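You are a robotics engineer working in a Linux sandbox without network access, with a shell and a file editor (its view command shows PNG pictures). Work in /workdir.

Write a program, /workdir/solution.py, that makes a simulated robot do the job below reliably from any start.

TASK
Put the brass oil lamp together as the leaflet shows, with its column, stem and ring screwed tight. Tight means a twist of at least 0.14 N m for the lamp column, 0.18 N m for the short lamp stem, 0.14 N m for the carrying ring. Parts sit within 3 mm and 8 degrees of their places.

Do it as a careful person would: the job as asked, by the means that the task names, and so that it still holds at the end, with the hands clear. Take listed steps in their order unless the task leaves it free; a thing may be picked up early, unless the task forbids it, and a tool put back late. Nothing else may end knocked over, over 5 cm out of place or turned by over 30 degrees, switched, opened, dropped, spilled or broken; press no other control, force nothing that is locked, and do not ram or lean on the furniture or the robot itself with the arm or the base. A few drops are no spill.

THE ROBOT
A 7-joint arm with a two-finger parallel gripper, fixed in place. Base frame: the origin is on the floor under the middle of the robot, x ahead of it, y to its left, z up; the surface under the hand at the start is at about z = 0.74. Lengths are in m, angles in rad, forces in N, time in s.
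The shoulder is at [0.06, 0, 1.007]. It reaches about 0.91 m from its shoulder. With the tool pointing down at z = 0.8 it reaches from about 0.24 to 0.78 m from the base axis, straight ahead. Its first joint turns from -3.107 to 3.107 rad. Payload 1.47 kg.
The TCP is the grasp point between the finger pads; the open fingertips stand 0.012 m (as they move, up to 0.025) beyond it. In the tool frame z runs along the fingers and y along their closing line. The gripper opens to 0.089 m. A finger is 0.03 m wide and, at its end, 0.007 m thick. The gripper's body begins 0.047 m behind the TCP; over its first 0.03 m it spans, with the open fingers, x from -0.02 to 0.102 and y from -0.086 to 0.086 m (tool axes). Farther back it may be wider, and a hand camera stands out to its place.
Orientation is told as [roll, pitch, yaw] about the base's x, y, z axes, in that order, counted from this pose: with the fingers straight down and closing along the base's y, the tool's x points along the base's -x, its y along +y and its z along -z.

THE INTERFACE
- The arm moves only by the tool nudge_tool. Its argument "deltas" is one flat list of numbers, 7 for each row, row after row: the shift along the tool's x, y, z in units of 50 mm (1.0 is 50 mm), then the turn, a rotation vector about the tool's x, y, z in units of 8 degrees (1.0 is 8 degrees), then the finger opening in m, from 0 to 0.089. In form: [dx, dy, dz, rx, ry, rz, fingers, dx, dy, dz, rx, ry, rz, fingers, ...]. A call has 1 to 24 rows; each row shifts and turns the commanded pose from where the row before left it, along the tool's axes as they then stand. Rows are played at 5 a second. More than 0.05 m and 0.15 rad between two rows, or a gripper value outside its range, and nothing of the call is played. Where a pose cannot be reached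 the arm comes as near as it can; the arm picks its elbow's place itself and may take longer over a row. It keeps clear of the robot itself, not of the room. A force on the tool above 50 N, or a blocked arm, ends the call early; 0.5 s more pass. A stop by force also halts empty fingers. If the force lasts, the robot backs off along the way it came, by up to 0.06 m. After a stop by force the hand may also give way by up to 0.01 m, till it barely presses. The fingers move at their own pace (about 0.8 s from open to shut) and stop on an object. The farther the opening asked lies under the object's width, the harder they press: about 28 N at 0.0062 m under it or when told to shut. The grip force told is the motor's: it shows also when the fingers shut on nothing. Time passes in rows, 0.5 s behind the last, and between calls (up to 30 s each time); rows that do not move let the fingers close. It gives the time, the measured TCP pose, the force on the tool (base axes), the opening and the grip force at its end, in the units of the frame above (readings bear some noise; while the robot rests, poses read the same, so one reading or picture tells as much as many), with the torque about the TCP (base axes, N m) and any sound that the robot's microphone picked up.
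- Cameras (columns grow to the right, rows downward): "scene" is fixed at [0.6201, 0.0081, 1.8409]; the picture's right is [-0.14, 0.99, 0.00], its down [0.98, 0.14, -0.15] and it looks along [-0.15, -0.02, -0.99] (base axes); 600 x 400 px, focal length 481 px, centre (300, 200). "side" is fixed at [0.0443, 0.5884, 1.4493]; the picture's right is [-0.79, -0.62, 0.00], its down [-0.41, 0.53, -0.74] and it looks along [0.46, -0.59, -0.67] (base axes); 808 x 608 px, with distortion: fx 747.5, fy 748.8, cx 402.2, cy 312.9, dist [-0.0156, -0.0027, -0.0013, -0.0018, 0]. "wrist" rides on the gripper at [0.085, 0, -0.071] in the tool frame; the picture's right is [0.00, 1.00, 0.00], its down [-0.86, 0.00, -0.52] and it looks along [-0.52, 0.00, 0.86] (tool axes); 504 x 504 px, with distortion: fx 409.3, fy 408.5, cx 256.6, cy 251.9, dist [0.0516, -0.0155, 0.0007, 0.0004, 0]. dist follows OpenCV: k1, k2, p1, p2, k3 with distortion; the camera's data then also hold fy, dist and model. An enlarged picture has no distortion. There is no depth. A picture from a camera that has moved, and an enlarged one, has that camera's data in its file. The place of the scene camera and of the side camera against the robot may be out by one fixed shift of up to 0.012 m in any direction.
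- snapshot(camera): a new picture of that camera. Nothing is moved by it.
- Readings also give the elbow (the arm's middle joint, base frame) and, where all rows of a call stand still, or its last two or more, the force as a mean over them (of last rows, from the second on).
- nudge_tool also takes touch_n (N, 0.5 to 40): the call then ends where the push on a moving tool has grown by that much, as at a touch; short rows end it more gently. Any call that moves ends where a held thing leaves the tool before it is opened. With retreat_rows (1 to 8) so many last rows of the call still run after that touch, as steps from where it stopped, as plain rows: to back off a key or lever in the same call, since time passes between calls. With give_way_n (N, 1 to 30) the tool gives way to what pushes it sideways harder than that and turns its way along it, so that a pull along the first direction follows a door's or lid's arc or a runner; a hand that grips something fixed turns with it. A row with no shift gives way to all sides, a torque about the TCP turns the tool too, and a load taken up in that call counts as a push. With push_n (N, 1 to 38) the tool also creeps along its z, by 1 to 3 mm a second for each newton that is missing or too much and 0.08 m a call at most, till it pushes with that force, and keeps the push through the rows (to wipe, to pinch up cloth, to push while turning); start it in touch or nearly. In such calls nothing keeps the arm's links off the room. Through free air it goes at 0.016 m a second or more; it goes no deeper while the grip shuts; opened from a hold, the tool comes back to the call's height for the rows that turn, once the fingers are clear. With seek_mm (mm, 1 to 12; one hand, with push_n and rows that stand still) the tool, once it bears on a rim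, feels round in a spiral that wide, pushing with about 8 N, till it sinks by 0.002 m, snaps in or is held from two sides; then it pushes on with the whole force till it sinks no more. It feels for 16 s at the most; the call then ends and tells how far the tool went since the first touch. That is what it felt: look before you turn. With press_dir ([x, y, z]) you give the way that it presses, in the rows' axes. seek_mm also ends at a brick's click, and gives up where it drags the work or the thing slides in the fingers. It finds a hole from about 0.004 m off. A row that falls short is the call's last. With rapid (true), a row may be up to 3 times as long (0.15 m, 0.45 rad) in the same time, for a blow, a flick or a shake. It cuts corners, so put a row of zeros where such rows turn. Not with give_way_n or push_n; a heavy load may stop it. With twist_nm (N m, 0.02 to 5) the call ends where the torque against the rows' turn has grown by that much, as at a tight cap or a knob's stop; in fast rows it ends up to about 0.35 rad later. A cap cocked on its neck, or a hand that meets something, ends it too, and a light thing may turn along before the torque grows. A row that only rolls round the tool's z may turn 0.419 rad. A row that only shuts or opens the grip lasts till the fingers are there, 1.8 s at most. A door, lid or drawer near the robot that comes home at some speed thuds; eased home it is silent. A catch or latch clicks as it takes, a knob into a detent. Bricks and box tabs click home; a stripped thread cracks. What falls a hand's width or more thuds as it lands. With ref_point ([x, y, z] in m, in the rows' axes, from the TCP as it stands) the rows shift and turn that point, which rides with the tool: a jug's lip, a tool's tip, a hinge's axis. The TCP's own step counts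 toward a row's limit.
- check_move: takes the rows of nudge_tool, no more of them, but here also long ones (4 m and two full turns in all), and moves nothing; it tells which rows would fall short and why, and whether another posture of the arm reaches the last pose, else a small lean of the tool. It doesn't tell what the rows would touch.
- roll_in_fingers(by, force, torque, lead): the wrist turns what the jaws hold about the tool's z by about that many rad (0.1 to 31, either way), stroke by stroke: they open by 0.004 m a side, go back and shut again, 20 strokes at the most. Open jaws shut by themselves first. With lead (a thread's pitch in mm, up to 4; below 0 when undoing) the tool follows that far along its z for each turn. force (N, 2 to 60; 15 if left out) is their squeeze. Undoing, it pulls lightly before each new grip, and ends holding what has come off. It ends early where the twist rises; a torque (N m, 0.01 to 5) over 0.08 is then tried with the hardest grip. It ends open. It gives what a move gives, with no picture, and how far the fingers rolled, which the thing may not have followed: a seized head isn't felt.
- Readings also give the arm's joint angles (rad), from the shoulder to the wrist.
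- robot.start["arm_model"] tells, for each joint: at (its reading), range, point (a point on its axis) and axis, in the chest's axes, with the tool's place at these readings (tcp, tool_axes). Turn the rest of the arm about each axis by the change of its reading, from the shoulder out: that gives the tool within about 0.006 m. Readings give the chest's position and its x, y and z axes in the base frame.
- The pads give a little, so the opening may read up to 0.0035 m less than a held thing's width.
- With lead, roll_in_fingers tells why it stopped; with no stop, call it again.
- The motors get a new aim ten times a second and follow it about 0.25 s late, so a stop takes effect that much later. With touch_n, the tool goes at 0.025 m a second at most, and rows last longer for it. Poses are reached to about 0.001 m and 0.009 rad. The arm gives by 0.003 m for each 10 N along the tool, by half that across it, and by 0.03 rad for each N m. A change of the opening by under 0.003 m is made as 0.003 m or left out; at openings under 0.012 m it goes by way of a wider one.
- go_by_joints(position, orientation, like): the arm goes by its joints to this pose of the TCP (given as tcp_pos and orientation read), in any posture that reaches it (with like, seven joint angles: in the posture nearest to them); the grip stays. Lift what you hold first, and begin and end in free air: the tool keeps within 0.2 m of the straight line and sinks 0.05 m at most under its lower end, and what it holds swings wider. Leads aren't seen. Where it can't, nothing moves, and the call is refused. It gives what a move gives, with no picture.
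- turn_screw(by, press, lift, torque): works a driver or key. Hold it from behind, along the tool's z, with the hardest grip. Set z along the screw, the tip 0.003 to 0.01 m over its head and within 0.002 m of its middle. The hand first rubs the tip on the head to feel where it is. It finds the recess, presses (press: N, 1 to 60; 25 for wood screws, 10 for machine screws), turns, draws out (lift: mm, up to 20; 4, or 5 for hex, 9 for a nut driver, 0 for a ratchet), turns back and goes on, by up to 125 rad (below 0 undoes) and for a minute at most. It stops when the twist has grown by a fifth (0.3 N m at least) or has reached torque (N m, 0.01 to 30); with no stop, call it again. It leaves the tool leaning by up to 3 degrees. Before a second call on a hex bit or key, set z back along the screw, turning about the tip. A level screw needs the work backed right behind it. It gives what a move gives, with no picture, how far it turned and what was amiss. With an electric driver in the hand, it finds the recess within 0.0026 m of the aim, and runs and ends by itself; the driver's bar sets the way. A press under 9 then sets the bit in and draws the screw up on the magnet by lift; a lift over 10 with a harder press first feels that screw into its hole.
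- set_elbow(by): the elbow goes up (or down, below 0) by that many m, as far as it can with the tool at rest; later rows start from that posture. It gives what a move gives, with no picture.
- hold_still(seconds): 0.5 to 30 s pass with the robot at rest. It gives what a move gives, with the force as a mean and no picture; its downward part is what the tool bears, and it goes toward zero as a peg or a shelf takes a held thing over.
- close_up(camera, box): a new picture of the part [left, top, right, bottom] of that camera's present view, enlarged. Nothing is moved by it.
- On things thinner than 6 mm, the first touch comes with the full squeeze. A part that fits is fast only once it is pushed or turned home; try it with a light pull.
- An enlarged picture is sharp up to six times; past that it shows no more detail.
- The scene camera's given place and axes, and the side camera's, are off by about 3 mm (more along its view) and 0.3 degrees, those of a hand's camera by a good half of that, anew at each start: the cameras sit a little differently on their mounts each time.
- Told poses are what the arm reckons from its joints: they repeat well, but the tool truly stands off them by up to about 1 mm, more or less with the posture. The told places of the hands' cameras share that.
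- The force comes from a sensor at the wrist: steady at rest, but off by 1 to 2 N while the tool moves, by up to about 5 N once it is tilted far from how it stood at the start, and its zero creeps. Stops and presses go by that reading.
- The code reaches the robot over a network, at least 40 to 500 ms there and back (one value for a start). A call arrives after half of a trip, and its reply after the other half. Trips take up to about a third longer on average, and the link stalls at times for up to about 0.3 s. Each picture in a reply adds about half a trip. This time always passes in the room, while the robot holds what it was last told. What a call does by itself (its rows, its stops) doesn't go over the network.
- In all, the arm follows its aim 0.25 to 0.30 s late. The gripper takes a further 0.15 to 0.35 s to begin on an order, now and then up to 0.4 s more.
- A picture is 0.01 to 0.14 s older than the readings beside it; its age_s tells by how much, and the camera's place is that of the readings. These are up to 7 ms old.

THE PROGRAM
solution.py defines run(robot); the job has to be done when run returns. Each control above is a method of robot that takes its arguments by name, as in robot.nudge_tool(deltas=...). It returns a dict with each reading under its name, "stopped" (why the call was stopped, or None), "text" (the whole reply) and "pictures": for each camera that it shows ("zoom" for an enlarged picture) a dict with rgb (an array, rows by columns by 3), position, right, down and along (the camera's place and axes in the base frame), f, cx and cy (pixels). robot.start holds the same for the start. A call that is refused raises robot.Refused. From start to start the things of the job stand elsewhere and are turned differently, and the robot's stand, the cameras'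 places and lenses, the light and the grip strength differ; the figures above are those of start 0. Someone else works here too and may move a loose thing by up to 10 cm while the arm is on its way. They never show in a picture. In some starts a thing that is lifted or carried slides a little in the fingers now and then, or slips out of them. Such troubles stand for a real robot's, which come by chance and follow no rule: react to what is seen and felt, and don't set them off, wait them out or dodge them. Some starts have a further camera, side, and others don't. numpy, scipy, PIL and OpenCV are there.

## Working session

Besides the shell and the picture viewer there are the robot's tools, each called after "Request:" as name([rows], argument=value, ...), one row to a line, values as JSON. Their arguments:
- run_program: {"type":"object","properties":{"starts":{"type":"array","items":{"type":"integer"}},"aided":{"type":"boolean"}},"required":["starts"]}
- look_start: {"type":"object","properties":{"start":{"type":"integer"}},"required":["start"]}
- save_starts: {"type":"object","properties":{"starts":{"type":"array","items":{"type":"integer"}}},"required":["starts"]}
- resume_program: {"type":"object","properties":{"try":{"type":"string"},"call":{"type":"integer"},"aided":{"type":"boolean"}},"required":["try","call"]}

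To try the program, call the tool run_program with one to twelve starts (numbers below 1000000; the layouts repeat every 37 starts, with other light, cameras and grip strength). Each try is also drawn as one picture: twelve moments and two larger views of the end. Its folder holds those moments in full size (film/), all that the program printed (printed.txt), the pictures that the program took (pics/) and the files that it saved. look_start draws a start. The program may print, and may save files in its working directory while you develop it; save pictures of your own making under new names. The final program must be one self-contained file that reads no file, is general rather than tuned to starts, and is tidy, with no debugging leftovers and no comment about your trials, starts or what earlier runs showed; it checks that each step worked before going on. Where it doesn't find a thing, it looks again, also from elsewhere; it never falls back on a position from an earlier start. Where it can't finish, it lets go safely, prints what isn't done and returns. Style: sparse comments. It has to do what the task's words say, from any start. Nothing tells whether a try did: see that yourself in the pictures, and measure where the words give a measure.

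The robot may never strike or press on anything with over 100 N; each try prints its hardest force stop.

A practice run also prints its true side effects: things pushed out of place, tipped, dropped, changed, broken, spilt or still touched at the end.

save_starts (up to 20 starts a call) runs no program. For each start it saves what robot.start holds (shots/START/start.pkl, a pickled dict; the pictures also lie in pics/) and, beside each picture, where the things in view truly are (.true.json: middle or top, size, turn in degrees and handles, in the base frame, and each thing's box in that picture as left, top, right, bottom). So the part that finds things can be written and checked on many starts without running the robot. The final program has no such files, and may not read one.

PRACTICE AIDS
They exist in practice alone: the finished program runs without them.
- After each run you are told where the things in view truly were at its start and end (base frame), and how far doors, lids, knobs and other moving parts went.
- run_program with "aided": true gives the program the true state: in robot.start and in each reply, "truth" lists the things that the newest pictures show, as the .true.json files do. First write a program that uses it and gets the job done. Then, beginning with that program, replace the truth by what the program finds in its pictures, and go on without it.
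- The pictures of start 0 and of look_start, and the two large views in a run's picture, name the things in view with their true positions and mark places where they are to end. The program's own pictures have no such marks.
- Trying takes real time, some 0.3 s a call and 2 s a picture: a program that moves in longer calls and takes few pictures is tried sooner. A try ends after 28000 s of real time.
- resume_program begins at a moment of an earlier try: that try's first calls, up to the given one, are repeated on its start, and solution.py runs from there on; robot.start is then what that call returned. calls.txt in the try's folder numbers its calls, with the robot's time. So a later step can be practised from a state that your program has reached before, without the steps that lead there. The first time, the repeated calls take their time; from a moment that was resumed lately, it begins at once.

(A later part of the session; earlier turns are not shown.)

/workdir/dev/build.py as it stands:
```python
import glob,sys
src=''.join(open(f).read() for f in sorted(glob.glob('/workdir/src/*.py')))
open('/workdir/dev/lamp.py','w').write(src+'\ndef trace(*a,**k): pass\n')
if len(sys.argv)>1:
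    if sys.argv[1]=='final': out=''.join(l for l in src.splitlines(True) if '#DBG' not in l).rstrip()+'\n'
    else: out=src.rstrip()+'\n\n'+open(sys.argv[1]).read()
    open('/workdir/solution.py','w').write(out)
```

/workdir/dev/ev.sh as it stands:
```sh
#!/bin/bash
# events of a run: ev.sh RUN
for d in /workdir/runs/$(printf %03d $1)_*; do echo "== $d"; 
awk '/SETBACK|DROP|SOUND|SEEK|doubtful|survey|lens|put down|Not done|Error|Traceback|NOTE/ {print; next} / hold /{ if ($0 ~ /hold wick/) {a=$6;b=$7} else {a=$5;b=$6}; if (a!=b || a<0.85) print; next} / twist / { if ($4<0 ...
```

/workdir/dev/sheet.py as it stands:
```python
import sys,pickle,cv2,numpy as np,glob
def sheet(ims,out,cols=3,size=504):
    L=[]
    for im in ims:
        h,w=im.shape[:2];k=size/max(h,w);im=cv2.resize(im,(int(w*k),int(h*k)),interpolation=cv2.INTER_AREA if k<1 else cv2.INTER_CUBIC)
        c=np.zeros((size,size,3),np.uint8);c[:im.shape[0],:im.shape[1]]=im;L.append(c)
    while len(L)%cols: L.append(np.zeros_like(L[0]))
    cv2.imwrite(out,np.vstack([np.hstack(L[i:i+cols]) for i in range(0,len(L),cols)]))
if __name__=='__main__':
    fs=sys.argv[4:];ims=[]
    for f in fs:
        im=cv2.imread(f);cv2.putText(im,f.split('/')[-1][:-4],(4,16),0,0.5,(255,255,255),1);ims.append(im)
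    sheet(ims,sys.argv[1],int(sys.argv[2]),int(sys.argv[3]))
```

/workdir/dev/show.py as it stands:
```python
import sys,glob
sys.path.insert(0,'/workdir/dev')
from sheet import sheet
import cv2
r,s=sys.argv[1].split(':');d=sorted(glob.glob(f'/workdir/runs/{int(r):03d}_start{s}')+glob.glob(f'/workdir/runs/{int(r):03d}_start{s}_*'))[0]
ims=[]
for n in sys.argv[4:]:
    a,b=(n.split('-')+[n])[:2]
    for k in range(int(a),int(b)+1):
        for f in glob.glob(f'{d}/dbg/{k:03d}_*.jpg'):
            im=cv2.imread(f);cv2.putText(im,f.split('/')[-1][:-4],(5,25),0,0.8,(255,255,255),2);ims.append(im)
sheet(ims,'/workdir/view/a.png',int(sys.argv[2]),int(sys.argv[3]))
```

View /workdir/view/a.png

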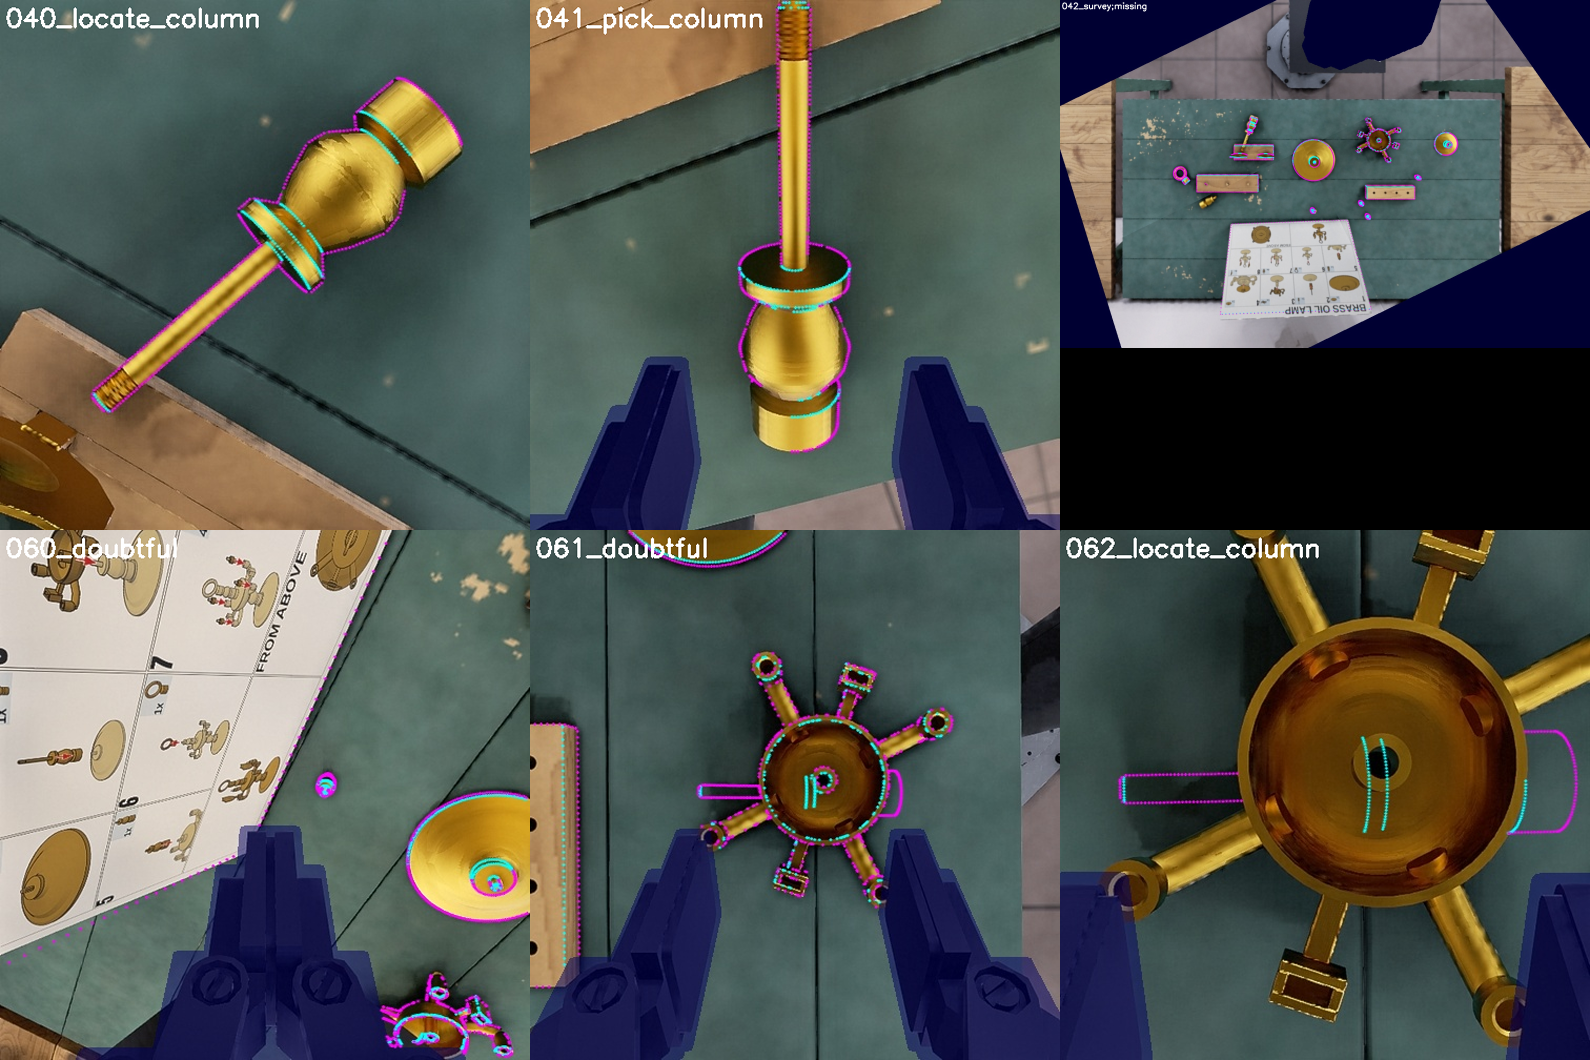

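```bash
cd /workdir && python3 dev/build.py dev/dbg.py && python3 -m py_compile solution.py && cp -r src dev/tmp/src_061
```

```text
(no output)
```

Request:
run_program(starts=[20,21,22,23,24,25])

```text
start 20: the program ran to its end; ended at 999 s after 617 calls; force stops 0; side effects: none; picture: runs/061_start20/film.png
truly, at the start (base frame, m): lamp foot middle [0.54, 0.397, 0.762], turned -124.0 degrees; four-beaked oil font middle [0.281, 0.329, 0.758], turned 154.0 degrees; wick holder middle [0.29, 0.479, 0.758], turned -28.0 degrees; wick holder middle [0.479, 0.517, 0.758], turned 42.0 degrees; wick holder middle [0.394, 0.466, 0.758], turned -101.0 degrees; wick holder middle [0.403, 0.647, 0.758], turned -85.0 degrees; font lid middle [0.014, 0.666, 0.75], turned -166.0 degrees; lamp shade middle [0.565, 0.192, 0.793], turned -57.0 degrees; lamp shade middle [0.614, 0.117, 0.793], turned -57.0 degrees; lamp column middle [0.672, 0.338, 0.755], turned -130.0 degrees; short lamp stem middle [0.543, 0.135, 0.759], turned -84.0 degrees; carrying ring middle [0.722, 0.024, 0.748], turned 28.0 degrees; wick block middle [0.29, 0.615, 0.749], turned -45.0 degrees
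truly, at the end (base frame, m): lamp foot middle [0.54, 0.397, 0.762], turned -124.0 degrees; four-beaked oil font middle [0.54, 0.397, 0.85], turned -98.0 degrees; wick holder middle [0.492, 0.459, 0.875], turned -48.0 degrees; wick holder middle [0.588, 0.335, 0.875], turned 5.0 degrees; wick holder middle [0.478, 0.351, 0.875], turned -148.0 degrees; wick holder middle [0.602, 0.445, 0.875], turned -122.0 degrees; font lid middle [0.54, 0.397, 0.876], turned 126.0 degrees; lamp shade middle [0.531, 0.332, 0.9], turned 172.0 degrees; lamp shade middle [0.549, 0.463, 0.9], turned -8.0 degrees; lamp column middle [0.54, 0.397, 0.835], turned 150.0 degrees; short lamp stem middle [0.54, 0.397, 0.917], turned -58.0 degrees; carrying ring middle [0.54, 0.397, 0.969], turned 36.0 degrees; shade block middle [0.589, 0.154, 0.751], turned -57.0 degrees; peg board middle [0.679, 0.184, 0.751], turned -45.0 degrees
Setback: the foot cannot be made out.
Setback: the lid cannot be made out.
The column is tight at 0.24 N m.
Setback: the font has shifted in the fingers.
The stem is tight at 0.33 N m.
Setback: the ring has shifted in the fingers.
The ring is tight at 0.35 N m.
Setback: the wick holder cannot be made out.

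start 21: the program ran to its end; ended at 861 s after 583 calls; force stops 0; side effects: none; picture: runs/061_start21/film.png
truly, at the start (base frame, m): lamp foot middle [0.578, 0.407, 0.762], turned 82.0 degrees; four-beaked oil font middle [0.225, 0.451, 0.758], turned -76.0 degrees; wick holder middle [0.482, 0.501, 0.758], turned 86.0 degrees; wick holder middle [0.355, 0.756, 0.758], turned -157.0 degrees; wick holder middle [0.492, 0.56, 0.758], turned 61.0 degrees; wick holder middle [0.423, 0.219, 0.758], turned -93.0 degrees; font lid middle [0.197, 0.693, 0.75], turned 115.0 degrees; lamp shade middle [0.59, 0.131, 0.793], turned -45.0 degrees; lamp shade middle [0.654, 0.067, 0.793], turned -45.0 degrees; lamp column middle [0.57, 0.205, 0.756], turned -108.0 degrees; short lamp stem middle [0.523, 0.112, 0.753], turned -130.0 degrees; carrying ring middle [0.651, 0.166, 0.748], turned -98.0 degrees; wick block middle [0.361, 0.615, 0.749], turned -45.0 degrees
truly, at the end (base frame, m): lamp foot middle [0.435, 0.364, 0.762], turned 83.0 degrees; four-beaked oil font middle [0.435, 0.364, 0.85], turned 7.0 degrees; wick holder middle [0.373, 0.411, 0.875], turned 53.0 degrees; wick holder middle [0.387, 0.303, 0.875], turned -146.0 degrees; wick holder middle [0.483, 0.425, 0.875], turned 16.0 degrees; wick holder middle [0.496, 0.316, 0.875], turned -85.0 degrees; font lid middle [0.435, 0.364, 0.876], turned 78.0 degrees; lamp shade middle [0.5, 0.372, 0.9], turned 97.0 degrees; lamp shade middle [0.369, 0.356, 0.9], turned 97.0 degrees; lamp column middle [0.435, 0.364, 0.835], turned 99.0 degrees; short lamp stem middle [0.435, 0.364, 0.917], turned 122.0 degrees; carrying ring middle [0.435, 0.364, 0.969], turned -160.0 degrees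; shade block middle [0.622, 0.099, 0.751], turned -45.0 degrees
The column is tight at 0.21 N m.
The stem is tight at 0.31 N m.
The ring is tight at 0.34 N m.

start 22: the program ran to its end; ended at 893 s after 604 calls; force stops 0; side effects: none; picture: runs/061_start22/film.png
truly, at the start (base frame, m): lamp foot middle [0.357, -0.158, 0.762], turned -14.0 degrees; four-beaked oil font middle [0.319, 0.034, 0.758], turned -96.0 degrees; wick holder middle [0.604, 0.006, 0.758], turned 125.0 degrees; wick holder middle [0.607, -0.031, 0.758], turned 83.0 degrees; wick holder middle [0.413, 0.149, 0.758], turned -41.0 degrees; wick holder middle [0.492, -0.16, 0.758], turned 39.0 degrees; font lid middle [0.464, 0.298, 0.75], turned 60.0 degrees; lamp shade middle [0.379, -0.38, 0.793], turned -97.0 degrees; lamp shade middle [0.368, -0.469, 0.793], turned -97.0 degrees; lamp column middle [0.552, -0.407, 0.756], turned 4.0 degrees; short lamp stem middle [0.369, -0.301, 0.753], turned -133.0 degrees; carrying ring middle [0.492, -0.502, 0.755], turned 98.0 degrees; wick block middle [0.54, 0.08, 0.749], turned -90.0 degrees
truly, at the end (base frame, m): lamp foot middle [0.354, -0.158, 0.762], turned -18.0 degrees; four-beaked oil font middle [0.354, -0.158, 0.85], turned -130.0 degrees; wick holder middle [0.347, -0.08, 0.875], turned 113.0 degrees; wick holder middle [0.277, -0.166, 0.875], turned 24.0 degrees; wick holder middle [0.361, -0.236, 0.875], turned -150.0 degrees; wick holder middle [0.432, -0.152, 0.875], turned 50.0 degrees; font lid middle [0.354, -0.158, 0.876], turned -17.0 degrees; lamp shade middle [0.396, -0.107, 0.9], turned -40.0 degrees; lamp shade middle [0.312, -0.209, 0.9], turned 140.0 degrees; lamp column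 middle [0.354, -0.158, 0.835], turned 6.0 degrees; short lamp stem middle [0.354, -0.158, 0.917], turned -74.0 degrees; carrying ring middle [0.354, -0.158, 0.969], turned -174.0 degrees; shade block middle [0.374, -0.424, 0.751], turned -97.0 degrees; peg board middle [0.461, -0.349, 0.751], turned -93.0 degrees
Setback: the column is not where it was.
The column is tight at 0.25 N m.
Setback: the font is not seen in the fingers.
Setback: the font is not where it was.
The stem is tight at 0.34 N m.
The ring is tight at 0.34 N m.

start 23: the program ran to its end; ended at 840 s after 576 calls; force stops 0; side effects: none; picture: runs/061_start23/film.png
truly, at the start (base frame, m): lamp foot middle [0.536, 0.169, 0.762], turned 105.0 degrees; four-beaked oil font middle [0.318, 0.33, 0.758], turned -56.0 degrees; wick holder middle [0.221, 0.383, 0.758], turned 51.0 degrees; wick holder middle [0.49, 0.501, 0.758], turned -24.0 degrees; wick holder middle [0.368, 0.118, 0.758], turned 170.0 degrees; wick holder middle [0.575, 0.313, 0.758], turned -135.0 degrees; font lid middle [0.253, 0.468, 0.75], turned 142.0 degrees; lamp shade middle [0.687, 0.01, 0.793], turned -47.0 degrees; lamp shade middle [0.748, -0.055, 0.793], turned -47.0 degrees; lamp column middle [0.725, -0.135, 0.756], turned -107.0 degrees; short lamp stem middle [0.592, -0.028, 0.753], turned -134.0 degrees; carrying ring middle [0.908, 0.065, 0.748], turned 159.0 degrees; wick block middle [0.396, 0.509, 0.749], turned -45.0 degrees
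truly, at the end (base frame, m): lamp foot middle [0.512, 0.09, 0.762], turned 107.0 degrees; four-beaked oil font middle [0.512, 0.09, 0.85], turned -83.0 degrees; wick holder middle [0.451, 0.138, 0.875], turned 48.0 degrees; wick holder middle [0.574, 0.042, 0.875], turned -68.0 degrees; wick holder middle [0.464, 0.029, 0.875], turned 144.0 degrees; wick holder middle [0.561, 0.152, 0.875], turned -118.0 degrees; font lid middle [0.512, 0.09, 0.876], turned 75.0 degrees; lamp shade middle [0.52, 0.024, 0.9], turned 7.0 degrees; lamp shade middle [0.505, 0.156, 0.9], turned -173.0 degrees; lamp column middle [0.512, 0.09, 0.835], turned 71.0 degrees; short lamp stem middle [0.512, 0.09, 0.917], turned -109.0 degrees; carrying ring middle [0.512, 0.09, 0.969], turned 178.0 degrees
Setback: the foot was not seen from all round.
The column is tight at 0.23 N m.
The stem is tight at 0.30 N m.
The ring is tight at 0.31 N m.

start 24: the program ran to its end; ended at 868 s after 562 calls; force stops 0; side effects: none; picture: runs/061_start24/film.png
truly, at the start (base frame, m): lamp foot middle [0.554, 0.306, 0.762], turned -127.0 degrees; four-beaked oil font middle [0.332, 0.25, 0.758], turned -151.0 degrees; wick holder middle [0.494, 0.501, 0.758], turned -73.0 degrees; wick holder middle [0.448, 0.37, 0.758], turned 28.0 degrees; wick holder middle [0.509, 0.451, 0.758], turned -24.0 degrees; wick holder middle [0.291, 0.471, 0.758], turned -114.0 degrees; font lid middle [0.166, 0.585, 0.75], turned -107.0 degrees; lamp shade middle [0.621, -0.037, 0.793], turned -23.0 degrees; lamp shade middle [0.704, -0.072, 0.793], turned -23.0 degrees; lamp column middle [0.62, 0.166, 0.756], turned 135.0 degrees; short lamp stem middle [0.781, 0.005, 0.754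], turned 61.0 degrees; carrying ring middle [0.819, -0.066, 0.748], turned 57.0 degrees; shade block middle [0.662, -0.055, 0.751], turned -23.0 degrees
truly, at the end (base frame, m): lamp foot middle [0.486, 0.284, 0.762], turned -127.0 degrees; four-beaked oil font middle [0.486, 0.284, 0.85], turned 67.0 degrees; wick holder middle [0.415, 0.255, 0.875], turned 133.0 degrees; wick holder middle [0.515, 0.212, 0.875], turned -24.0 degrees; wick holder middle [0.558, 0.314, 0.875], turned 4.0 degrees; wick holder middle [0.457, 0.357, 0.875], turned -127.0 degrees; font lid middle [0.486, 0.285, 0.876], turned -161.0 degrees; lamp shade middle [0.46, 0.223, 0.9], turned -23.0 degrees; lamp shade middle [0.512, 0.345, 0.9], turned 157.0 degrees; lamp column middle [0.486, 0.284, 0.835], turned -64.0 degrees; short lamp stem middle [0.486, 0.284, 0.917], turned 2.0 degrees; carrying ring middle [0.486, 0.284, 0.969], turned 34.0 degrees; shade block middle [0.662, -0.055, 0.751], turned -23.0 degrees
Setback: the foot was not seen from all round.
The column is tight at 0.22 N m.
Setback: the font has shifted in the fingers.
The stem is tight at 0.31 N m.
The ring is tight at 0.33 N m.

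start 25: the program ran to its end; ended at 826 s after 559 calls; force stops 0; side effects: none; picture: runs/061_start25/film.png
truly, at the start (base frame, m): lamp foot middle [0.516, 0.244, 0.762], turned 65.0 degrees; four-beaked oil font middle [0.384, 0.375, 0.758], turned -140.0 degrees; wick holder middle [0.475, 0.631, 0.758], turned -29.0 degrees; wick holder middle [0.233, 0.673, 0.758], turned -160.0 degrees; wick holder middle [0.592, 0.383, 0.758], turned -39.0 degrees; wick holder middle [0.373, 0.52, 0.758], turned -168.0 degrees; font lid middle [0.209, 0.52, 0.75], turned 163.0 degrees; lamp shade middle [0.651, 0.146, 0.793], turned -71.0 degrees; lamp shade middle [0.68, 0.061, 0.793], turned -71.0 degrees; lamp column middle [0.563, 0.017, 0.756], turned 173.0 degrees; short lamp stem middle [0.867, -0.006, 0.754], turned -127.0 degrees; carrying ring middle [0.866, 0.163, 0.753], turned 110.0 degrees; wick block middle [0.396, 0.58, 0.749], turned -45.0 degrees
truly, at the end (base frame, m): lamp foot middle [0.516, 0.244, 0.762], turned 65.0 degrees; four-beaked oil font middle [0.516, 0.245, 0.85], turned -24.0 degrees; wick holder middle [0.444, 0.216, 0.875], turned -31.0 degrees; wick holder middle [0.544, 0.172, 0.875], turned 137.0 degrees; wick holder middle [0.488, 0.317, 0.875], turned 17.0 degrees; wick holder middle [0.588, 0.273, 0.875], turned 132.0 degrees; font lid middle [0.515, 0.244, 0.876], turned 110.0 degrees; lamp shade middle [0.576, 0.218, 0.9], turned -114.0 degrees; lamp shade middle [0.456, 0.27, 0.9], turned 66.0 degrees; lamp column middle [0.516, 0.244, 0.835], turned 0.0 degrees; short lamp stem middle [0.516, 0.244, 0.917], turned -58.0 degrees; carrying ring middle [0.516, 0.244, 0.969], turned -173.0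 degrees; shade block middle [0.666, 0.103, 0.751], turned -71.0 degrees
Setback: the column slipped out of the fingers.
The column is tight at 0.24 N m.
The stem is tight at 0.34 N m.
The ring is tight at 0.32 N m.
```

```bash
cd /workdir && dev/ev.sh 61 | grep -av "twist\|NOTE table\|NOTE posture\|lens\|NOTE refused\|SEEK" | cut -c1-200
```

```text
== /workdir/runs/061_start20
 15.2 c17 survey; missing ['wick holder', 'wick holder'] #1
 28.3 c22 doubtful [('lid', 0.3, array([0.576, 0.403, 0.75])), ('wick holder', 0.83, array([0.481, 0.512, 0.758])), ('wick holder', 0.81, array([0.398, 0.462, 0.758]))] #2
 28.3 c22 SETBACK the foot cannot be made out 
 41.5 c34 survey; missing ['wick holder', 'wick holder'] #3
 50.5 c37 doubtful [('lid', 0.26, array([0.576, 0.404, 0.75])), ('wick holder', 0.85, array([0.482, 0.514, 0.758])), ('wick holder', 0.81, array([0.398, 0.463, 0.758]))] #4
 50.5 c37 SETBACK the foot cannot be made out 
 62.8 c49 survey; missing ['wick holder', 'wick holder'] #5
 73.2 c52 doubtful [('lid', 0.31, array([0.576, 0.404, 0.75])), ('wick holder', 0.84, array([0.482, 0.514, 0.758])), ('wick holder', 0.81, array([0.398, 0.463, 0.758]))] #6
 112.5 c67 doubtful [('lid', 0.36, array([0.576, 0.404, 0.75]))] #8
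 112.5 c68 SETBACK the lid cannot be made out 
 115.7 c70 doubtful [] #10
 138.1 c85 hold column 0.8159 0.9834 [0.73 0.913 3.019] [0.206 -2.736 1.601] 0.0335 #14
 221.2 c123 NOTE tight column True 0.189 -0.01 [0.24] 
 234.0 c132 doubtful [] #18
 257.4 c145 hold font 0.727 0.9672 [-0.511 0.04 4.682] [-0.069 0.999 -0.044] 0.08 #22
 257.4 c145 SETBACK the font has shifted in the fingers 
 295.9 c174 survey; missing ['wick holder', 'wick holder'] #27
 308.8 c179 doubtful [] #28
 348.4 c206 doubtful [] #36
 460.5 c269 NOTE tight stem True 0.243 0.01 [0.15 0.16 0.17 0.19 0.21 0.21 0.23 0.26 0.33] 
 470.2 c277 doubtful [] #44
 492.1 c291 hold ring 0.7495 0.9321 [-2.059 0.567 -0.342] [2.689 3.473 -2.947] 0.0476 #48
 492.1 c291 SETBACK the ring has shifted in the fingers 
 606.0 c353 NOTE tight ring True 0.243 0 [0.12 0.14 0.15 0.16 0.2 0.19 0.19 0.19 0.22 0.25 0.3 0.35] 
 617.8 c361 doubtful [('wick holder', 0.92, array([0.393, 0.465, 0.758]))] #53
 617.8 c361 SETBACK the wick holder cannot be made out 
 629.3 c372 survey; missing ['wick holder', 'wick holder'] #54
 641.2 c377 doubtful [('wick holder', 0.94, array([0.393, 0.466, 0.758]))] #55
 641.2 c377 SETBACK the wick holder cannot be made out 
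 653.2 c388 survey; missing ['wick holder', 'wick holder'] #56
 666.4 c393 doubtful [('wick holder', 0.92, array([0.393, 0.465, 0.758]))] #57
 666.4 c393 SETBACK the wick holder cannot be made out 
 679.3 c404 survey; missing ['wick holder', 'wick holder'] #58
 692.5 c409 doubtful [('wick holder', 0.88, array([0.393, 0.466, 0.759]))] #59
 692.5 c409 SETBACK the wick holder cannot be made out 
 704.5 c420 survey; missing ['wick holder'] #60
 717.0 c425 doubtful [] #61
 752.5 c451 doubtful [('wick holder', 0.91, array([0.479, 0.517, 0.758]))] #69
 914.2 c560 NOTE tipped 0.9851 4.236 #97
 920.4 c564 NOTE tipped 0.9878 4.216 #98
 928.2 c569 NOTE tipped 0.9852 4.191 #99
 936.0 c574 NOTE tipped 0.9761 0.1503 #100
 981.5 c605 NOTE tipped 0.974 0.141 #108
 998.3 c617 NOTE inspect [] 
== /workdir/runs/061_start21
 11.7 c17 survey; missing [] #1
 63.3 c46 put down foot [0.438 0.365 0.762] 
 74.2 c56 NOTE vet ring [0.652 0.166 0.749] 2.315 2.315 
 190.4 c122 NOTE tight column False 0.189 -0.01 [0.04 0.03 0.04 0.04 0.04 0.03 0.04 0.05 0.05 0.04 0.04 0.05 0.04 0.04 0.05 0.04 0.03 0.02 0.04 0.03 0.02 0.01 0.04 0.04 0.03 0.02] 
 250.0 c164 NOTE tight column False 0.189 0.01 [0.02 0.03 0.02 0.01 0.01 0.03 0.02 0.03 0.02 -0.02 0.01 0.02 0.02 0.02 -0.02 0.02 0. 0.03 0.02 0.02 0. 0.01 0.03 0.04 0.04 0.04] 
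 289.1 c187 NOTE tight column True 0.189 -0.01 [0.12 0.13 0.16 0.18 0.2 0.23 0.21] 
 486.4 c307 NOTE tight stem True 0.243 -0.01 [0.24 0.29 0.31] 
 622.4 c394 NOTE tight ring True 0.243 -0.02 [0.1 0.13 0.16 0.17 0.2 0.21 0.21 0.22 0.23 0.24 0.25 0.34] 
 760.7 c499 hold wick holder 0.7996 0.908 [0.811 -0.285 -0.156] [1.65 -0.186 -1.363] 0.0148 #65
 794.1 c527 hold shade 0.3806 0.9889 [-0.164 0.212 14.488] [-0.584 -0.082 -0.112] 0.0556 #72
 810.1 c540 NOTE tipped 0.9863 -0.2786 #76
 845.9 c571 NOTE tipped 0.9798 -0.5813 #84
 860.4 c583 NOTE inspect [] 
== /workdir/runs/061_start22
 12.3 c17 survey; missing [] #1
 52.0 c37 NOTE vet ring [0.493 -0.508 0.754] inf inf 
 58.4 c38 NOTE ways [[-0.071, 0.007, 0.15, 0.0], [-0.085, -0.01, 0.12, 0.0], [-0.098, 0.054, -0.026, 0.0], [-0.098, 0.057, -0.018, 0.0]] 
 60.4 c39 NOTE drag ring [0.482 -0.517 0.77] [0.007 0.15 0.] 0.2066 
 74.4 c45 doubtful [('peg board', 0.49, array([0.459, -0.486, 0.75])), ('stem', 0.58, array([0.369, -0.302, 0.754])), ('ring', 0.54, array([0.5 , -0.358, 0.754])), ('peg board', 0.91, array(
 74.4 c46 NOTE vet ring [0.494 -0.36 0.755] 1.908 1.908 
 82.9 c52 SETBACK the column is not where it was 
 92.5 c58 SETBACK the column is not where it was 
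 98.7 c64 SETBACK the column is not where it was 
 106.8 c71 SETBACK the column is not where it was 
 115.6 c78 SETBACK the column is not where it was 
 122.0 c84 SETBACK the column is not where it was 
 129.9 c91 SETBACK the column is not where it was 
 228.7 c150 NOTE tight column True 0.189 -0.01 [0.17 0.18 0.21 0.23 0.25] 
 254.1 c168 hold font 0.5814 0.5814 [-0.217 -0.064 0.608] [0.084 -0.034 0.008] 0.0165 #29
 254.1 c168 SETBACK the font is not seen in the fingers 
 257.6 c172 hold font 0.549 0.549 [-0.204 -0.051 0.61] [0.009 -0.057 -0.074] 0.0165 #30
 257.6 c172 SETBACK the font is not seen in the fingers 
 266.0 c177 put down font [0.404 0.024 0.758] 
 277.9 c186 SETBACK the font is not where it was 
 279.6 c188 doubtful [('font', 0.1, array([0.404, 0.023, 0.757])), ('font', 0.77, array([0.333, 0.033, 0.758]))] #33
 288.4 c194 SETBACK the font is not where it was 
 392.9 c270 hold stem 0.8205 0.8205 [-0.098 -0.011 0.109] [-0. -0.072 -0.025] 0.0261 #53
 395.2 c273 hold stem 0.8072 0.8072 [-0.062 -0.036 0.062] [-0.001 -0.027 0.051] 0.0261 #54
 471.2 c310 NOTE tight stem True 0.243 0 [0.22 0.27 0.34] 
 607.0 c392 NOTE tight ring True 0.243 0.01 [0.11 0.13 0.15 0.17 0.2 0.21 0.24 0.27 0.34] 
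 685.2 c454 doubtful [('wick block', 0.58, array([0.54 , 0.078, 0.749])), ('wick block', 0.54, array([0.541, 0.078, 0.749]))] #78
 740.7 c495 put down wick holder [0.563 -0.089 0.759] 
 817.0 c555 NOTE tipped 0.961 0.2395 #102
 852.7 c585 NOTE tipped 0.9694 0.2013 #110
 892.3 c604 NOTE inspect [] 
== /workdir/runs/061_start23
 12.7 c17 survey; missing [] #1
 49.9 c35 SETBACK the foot was not seen from all round 
 52.8 c38 doubtful [('foot', 0.07, array([0.537, 0.17 , 0.763])), ('foot', 0.92, array([0.511, 0.091, 0.763]))] #3
 84.1 c56 NOTE vet ring [0.908 0.065 0.748] inf inf 
 88.3 c57 NOTE ways [[-0.098, -0.078, -0.071, 0.0], [-0.1, -0.046, -0.143, 0.0], [-0.101, -0.051, -0.109, 0.0], [-0.103, -0.068, -0.08, 0.0]] 
 91.5 c58 NOTE drag ring [0.903 0.05 0.762] [-0.078 -0.071 0.] 55.98 
 106.7 c66 NOTE vet ring [0.842 -0.003 0.749] 4.87 4.87 
 214.0 c126 NOTE tight column True 0.189 0 [0.16 0.19 0.21 0.23] 
 408.3 c253 NOTE tight stem True 0.243 0 [0.11 0.15 0.18 0.2 0.22 0.22 0.25 0.27 0.3] 
 420.3 c263 NOTE ways [[-0.056, -0.046, -0.143, 0.0], [-0.066, -0.101, 0.111, 0.0], [-0.067, -0.006, -0.135, 0.0], [-0.07, -0.092, 0.077, 0.0]] 
 424.2 c264 NOTE drag ring [0.836 -0.019 0.762] [-0.101 0.111 0.] 19.88 
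 437.7 c270 doubtful [('ring', 0.35, array([0.741, 0.108, 0.749])), ('ring', 0.93, array([0.746, 0.097, 0.748]))] #36
 459.0 c284 put down ring [0.48 0.262 0.748] 
 587.1 c366 NOTE tight ring True 0.243 0 [0.19 0.21 0.21 0.22 0.23 0.22 0.31] 
 687.0 c448 put down wick holder [0.506 0.278 0.759] 
 787.0 c533 NOTE tipped 0.961 -0.01725 #84
 824.3 c564 NOTE tipped 0.9715 -0.2078 #92
 839.8 c576 NOTE inspect [] 
== /workdir/runs/061_start24
 15.0 c17 survey; missing [] #1
 54.0 c35 SETBACK the foot was not seen from all round 
 57.3 c38 doubtful [('foot', 0.05, array([0.555, 0.305, 0.761])), ('foot', 0.92, array([0.484, 0.284, 0.762]))] #3
 188.8 c110 NOTE tight column True 0.189 -0.01 [0.15 0.18 0.2 0.22 0.22] 
 224.5 c135 hold font 0.2951 0.9331 [3.773 -0.037 3.119] [0.178 -0.258 -3.761] 0.0796 #15
 224.5 c135 SETBACK the font has shifted in the fingers 
 318.2 c200 hold stem 0.8445 0.8445 [0.002 0.01 0.006] [-0.005 0.022 0.01] 0.0259 #31
 408.0 c248 NOTE tight stem True 0.243 0 [0.03 0.02 0.04 0.11 0.15 0.19 0.2 0.22 0.21 0.22 0.22 0.26 0.29 0.31] 
 448.2 c272 put down ring [0.577 0.091 0.748] 
 579.5 c349 NOTE tight ring True 0.243 -0.01 [0.16 0.17 0.17 0.19 0.19 0.19 0.21 0.22 0.26 0.29 0.33] 
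 654.3 c398 put down wick holder [0.365 0.39 0.759] 
 811.0 c519 NOTE tipped 0.9788 -0.02094 #81
 852.4 c550 NOTE tipped 0.9832 0.2243 #89
 867.1 c562 NOTE inspect [] 
== /workdir/runs/061_start25
 12.3 c17 survey; missing [] #1
 55.2 c39 NOTE vet ring [0.866 0.162 0.753] 2.098 2.098 
 73.0 c50 DROP time_s: 73.0
 73.0 c50 SETBACK the column slipped out of the fingers 
 82.5 c61 survey; missing [] #6
 188.4 c118 NOTE tight column True 0.189 0 [0.17 0.19 0.21 0.24] 
 305.6 c198 hold stem 0.8177 0.8177 [-0.181 0.039 0.185] [0.028 -0.006 -0.023] 0.0259 #31
 308.1 c201 hold stem 0.8315 0.8315 [-0.025 0.007 0.023] [0.005 0.032 -0.002] 0.0259 #32
 395.5 c246 NOTE tight stem True 0.243 -0.02 [0.14 0.17 0.19 0.2 0.22 0.19 0.22 0.24 0.28 0.3 0.34] 
 431.0 c269 put down ring [0.412 0.389 0.748] 
 564.7 c352 NOTE tight ring True 0.243 -0.02 [0.08 0.11 0.13 0.16 0.17 0.19 0.21 0.26 0.27 0.32] 
 752.9 c503 NOTE tipped 0.9423 -4.042 #79
 758.3 c507 NOTE tipped 0.9152 1.861 #80
 765.4 c512 NOTE tipped 0.986 0.07112 #81
 805.6 c543 NOTE tipped 0.9884 4.218 #89
 811.0 c547 NOTE tipped 0.9675 0.1489 #90
 826.0 c559 NOTE inspect [] 
```

```bash
cd /workdir && cat > dev/ends.py <<'E'
import sys,glob,cv2,numpy as np
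ims=[]
for r in sys.argv[1:]:
  for d in sorted(glob.glob(f'/workdir/runs/{int(r):03d}_*')):
    z=sorted(glob.glob(d+'/pics/*_zoom.png'),key=lambda f:int(f.split('/')[-1].split('_')[0]))
    for f in (z[-3],z[-1]):
        im=cv2.resize(cv2.imread(f),(400,400),interpolation=cv2.INTER_AREA);cv2.putText(im,d.split('/')[-1],(5,20),0,0.6,(255,255,255),2);ims.append(im)
while len(ims)%4: ims.append(ims[0]*0)
cv2.imwrite('/workdir/view/a.png',np.vstack([np.hstack(ims[i:i+4]) for i in range(0,len(ims),4)]))
E
python3 dev/ends.py 61
```

```text
(no output)
```

View /workdir/view/a.png

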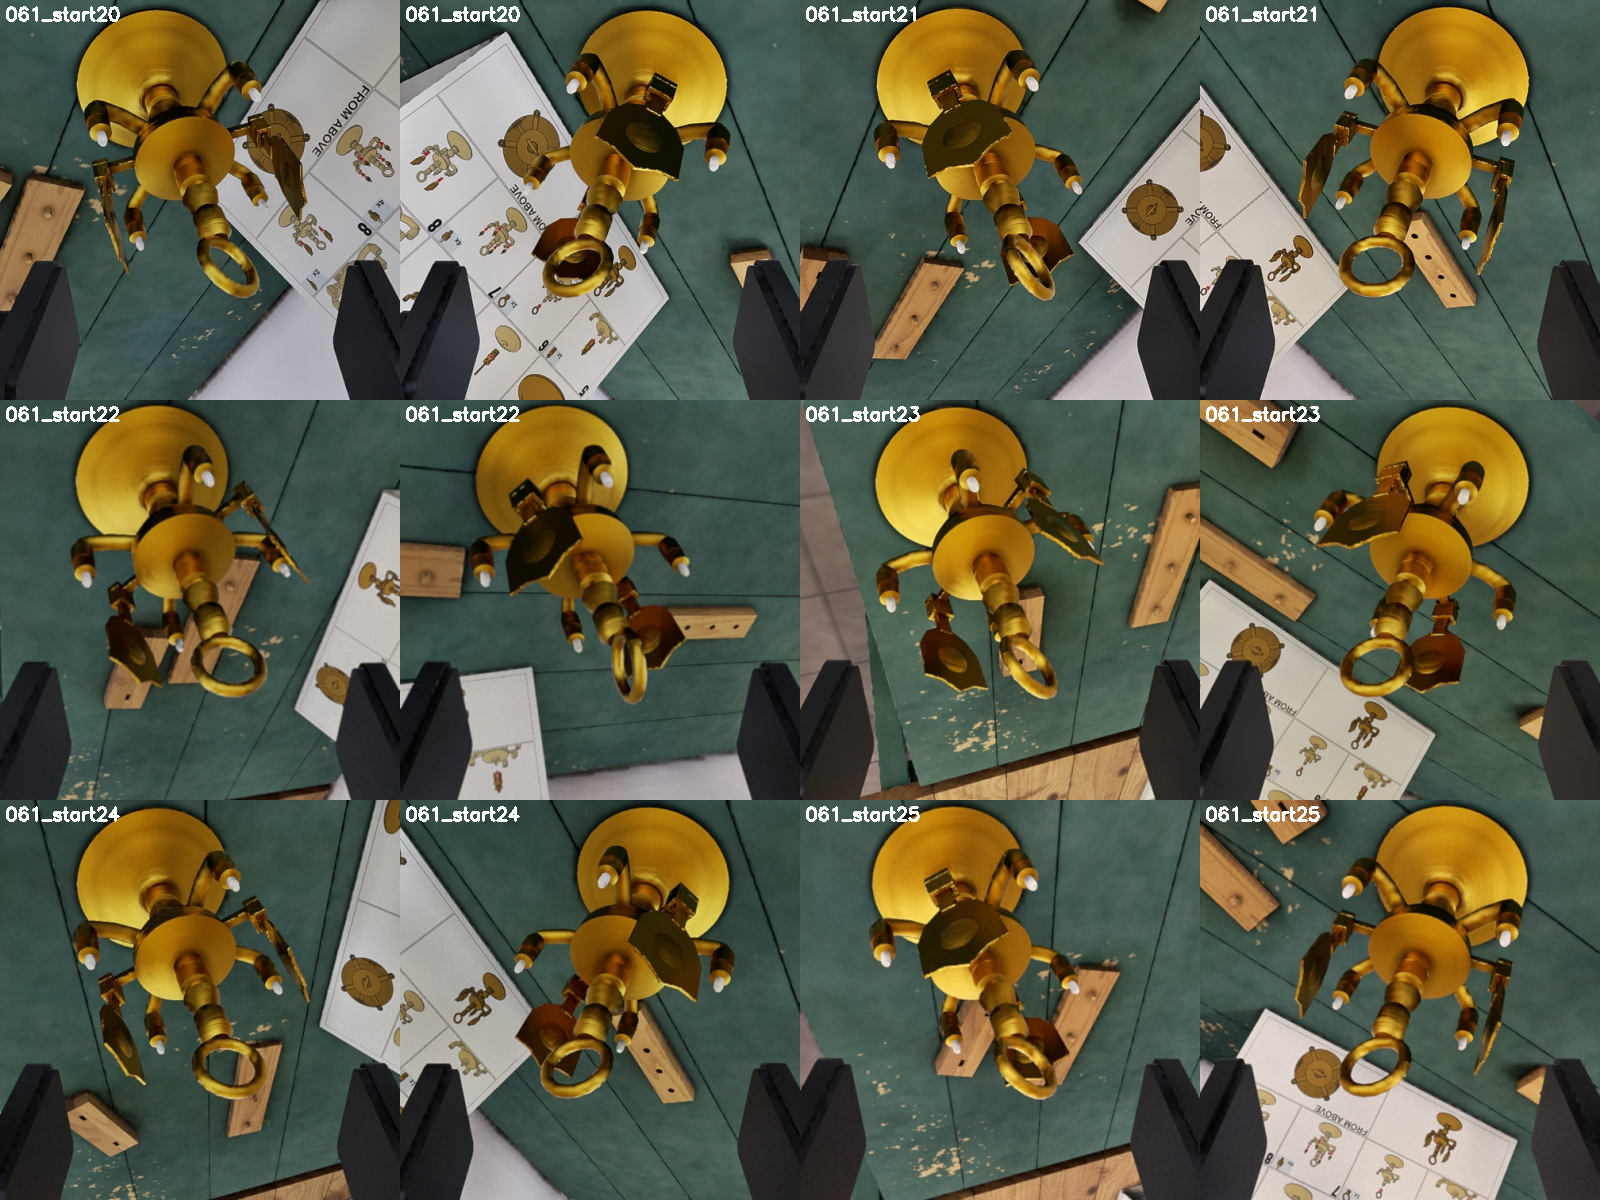

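```bash
cd /workdir; awk '$1<140' runs/061_start22/trace.txt | grep -av -- "-- $" | cut -c1-260; awk '$1>235 && $1<300' runs/061_start22/trace.txt | grep -av -- "-- $" | cut -c1-220; python3 dev/show.py 61:22 4 400 1 4-10 28 29 32 34
```

```text
  12.3 c17 survey; missing [] #1
  21.8 c22 locate foot 0.9515 [ 0.358 -0.158  0.762] 0.0677 #2
  47.3 c34 lens 0.958 [0.952 0.962 0.992 0.981 0.955 0.913] [-1.232 -0.583  0.749] [-0.125  0.112 -0.215] [ 0.357 -0.158  0.739] [ 0.006 -0.009 -0.   ] [-0.658  0.58   0.726] 
  52.0 c37 locate ring 0.6202 [ 0.493 -0.508  0.754] 107.9 #3
  52.0 c37 NOTE vet ring [ 0.493 -0.508  0.754] inf inf 
  52.0 c37 plan ring inf 0 
  52.0 c37 plan ring inf 0 
  58.4 c38 NOTE ways [[-0.071, 0.007, 0.15, 0.0], [-0.085, -0.01, 0.12, 0.0], [-0.098, 0.054, -0.026, 0.0], [-0.098, 0.057, -0.018, 0.0]] 
  60.4 c39 NOTE drag ring [ 0.482 -0.517  0.77 ] [0.007 0.15  0.   ] 0.2066 
  64.8 c40 stopped: stopped in row 19: the force on the tool changed by as much as was asked; the commanded po [ 0.4 -0.7  1.1] [ 0.01 -0.01  0.  ] 
  69.4 c41 dragged [-0.3 -2.4  5.2] [ 0.49  -0.369  0.789] 
  74.4 c45 doubtful [('peg board', 0.49, array([ 0.459, -0.486,  0.75 ])), ('stem', 0.58, array([ 0.369, -0.302,  0.754])), ('ring', 0.54, array([ 0.5  , -0.358,  0.754])), ('peg board', 0.91, array([ 0.461, -0.349,  0.751])), ('ring', 0.77, array([ 0.494, -0.
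  74.4 c46 locate ring 0.819 [ 0.494 -0.36   0.755] 113.3 #5
  74.4 c46 NOTE vet ring [ 0.494 -0.36   0.755] 1.908 1.908 
  78.6 c49 locate column 0.8673 [ 0.552 -0.408  0.756] 92.88 #6
  78.6 c49 plan column 1.91 9 
  82.9 c52 pick column 0.4878 [-0.212  0.012  0.193] lean 43.04 [-0.004  0.011] 0.035 [-0.578  0.62   0.054  1.798 -1.223  0.721  2.035] #7
  82.9 c52 SETBACK the column is not where it was 
  84.9 c55 locate column 0.8643 [ 0.552 -0.408  0.756] 92.82 #8
  84.9 c55 plan column 2.44 13 
  92.5 c58 pick column 0.4611 [-0.199 -0.102 -0.052] lean 22.86 [0.004 0.011] 0.035 [-0.485  0.637 -0.173  1.691 -0.389  0.634 -1.857] #9
  92.5 c58 SETBACK the column is not where it was 
  94.8 c61 locate column 0.8763 [ 0.552 -0.408  0.756] 92.86 #10
  94.8 c61 plan column 2.407 13 
  98.7 c64 pick column 0.4282 [-0.159 -0.223 -0.055] lean 3.165 [0.    0.014] 0.035 [-0.716  0.77   0.002  1.372 -0.051  0.965 -2.222] #11
  98.7 c64 SETBACK the column is not where it was 
 100.6 c67 locate column 0.8917 [ 0.551 -0.408  0.756] 92.79 #12
 100.6 c67 plan column 2.553 13 
 106.8 c71 pick column 0.3636 [-0.135 -0.166 -0.081] lean 42.98 [0.008 0.007] 0.035 [-0.553  0.607  0.026  1.803 -1.194  0.716 -1.131] #13
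 106.8 c71 SETBACK the column is not where it was 
 111.1 c75 locate column 0.8837 [ 0.551 -0.408  0.756] 92.72 #14
 111.1 c75 plan column 3.828 13 
 115.6 c78 pick column 0.4488 [ 0.166 -0.251 -0.126] lean 22.78 [0.004 0.011] 0.035 [-0.485  0.637 -0.173  1.689 -0.387  0.639 -1.859] #15
 115.6 c78 SETBACK the column is not where it was 
 117.9 c81 locate column 0.8879 [ 0.551 -0.408  0.756] 92.77 #16
 117.9 c81 plan column 3.901 13 
 122.0 c84 pick column 0.4073 [-0.144 -0.287 -0.1  ] lean 2.894 [0.    0.014] 0.035 [-0.716  0.773  0.002  1.367 -0.047  0.972 -2.229] #17
 122.0 c84 SETBACK the column is not where it was 
 123.9 c87 locate column 0.8673 [ 0.551 -0.408  0.756] 92.92 #18
 123.9 c87 plan column 4.097 13 
 129.9 c91 pick column 0.3831 [-0.143 -0.163 -0.04 ] lean 42.84 [0.008 0.007] 0.035 [-0.553  0.607  0.024  1.801 -1.187  0.714 -1.138] #19
 129.9 c91 SETBACK the column is not where it was 
 134.0 c95 locate column 0.8612 [ 0.551 -0.408  0.756] 92.92 #20
 134.0 c95 plan column 3.891 13 
 235.2 c157 track 0.8324 [ 0.744 -0.392 -0.   ] 
 235.2 c157 sits column 0.9527 [ 0.154 -0.076 -0.468] [-0.012  0.021 -0.   ] #26
 239.5 c160 locate font 0.9052 [0.32  0.033 0.757] 0.02611 #27
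 239.5 c160 plan font 3.294 13 
 246.8 c163 pick font 0.7172 [-0.027  0.225  0.096] lean 20.09 [0.011 0.005] 0.017 [ 0.093 -0.161  0.038  2.583 -0.003  1.07  -0.033] #28
 252.3 c166 shut 0.0171 27.4 [-0.2 -0.1  0. ] [ 0.013  0.193 -0.158] 
 254.1 c168 hold font 0.5814 0.5814 [-0.217 -0.064  0.608] [ 0.084 -0.034  0.008] 0.0165 #29
 254.1 c168 SETBACK the font is not seen in the fingers 
 257.6 c172 hold font 0.549 0.549 [-0.204 -0.051  0.61 ] [ 0.009 -0.057 -0.074] 0.0165 #30
 257.6 c172 SETBACK the font is not seen in the fingers 
 266.0 c177 stopped: stopped in row 9: the force on the tool changed by as much as was asked; the commanded pos [-0.1  0.  -3.4] [ 0.01  0.02 -0.01] 
 266.0 c177 put down font [0.404 0.024 0.758] 
 274.0 c183 locate font 0.8475 [0.404 0.023 0.757] 0.01036 #31
 274.0 c183 plan font 0.9756 0 
 277.9 c186 pick font 0.05227 [-0.01  -0.016 -0.192] lean 20.15 [0.    0.014] 0.08 [ 0.218 -0.017  0.058  2.548 -0.452  0.806  2.325] #32
 277.9 c186 SETBACK the font is not where it was 
 279.6 c188 doubtful [('font', 0.1, array([0.404, 0.023, 0.757])), ('font', 0.77, array([0.333, 0.033, 0.758]))] #33
 281.3 c191 locate font 0.8587 [0.333 0.034 0.757] 0.01934 #34
 281.3 c191 plan font 1.952 13 
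 288.4 c194 pick font 0.4787 [-0.112  0.021 -0.396] lean 40.02 [0.    0.011] 0.08 [ 0.574  0.066  0.026  2.536 -0.56   1.121 -0.435] #35
 288.4 c194 SETBACK the font is not where it was 
 292.9 c197 locate font 0.8242 [0.333 0.034 0.757] 0.04092 #36
 292.9 c197 plan font 2.95 13 
 297.3 c200 pick font 0.8619 [-0.099  0.252 -0.334] lean 30.19 [0.    0.014] 0.08 [ 0.496 -0.077  0.002  2.646 -0.515  0.974  2.583] #37
```

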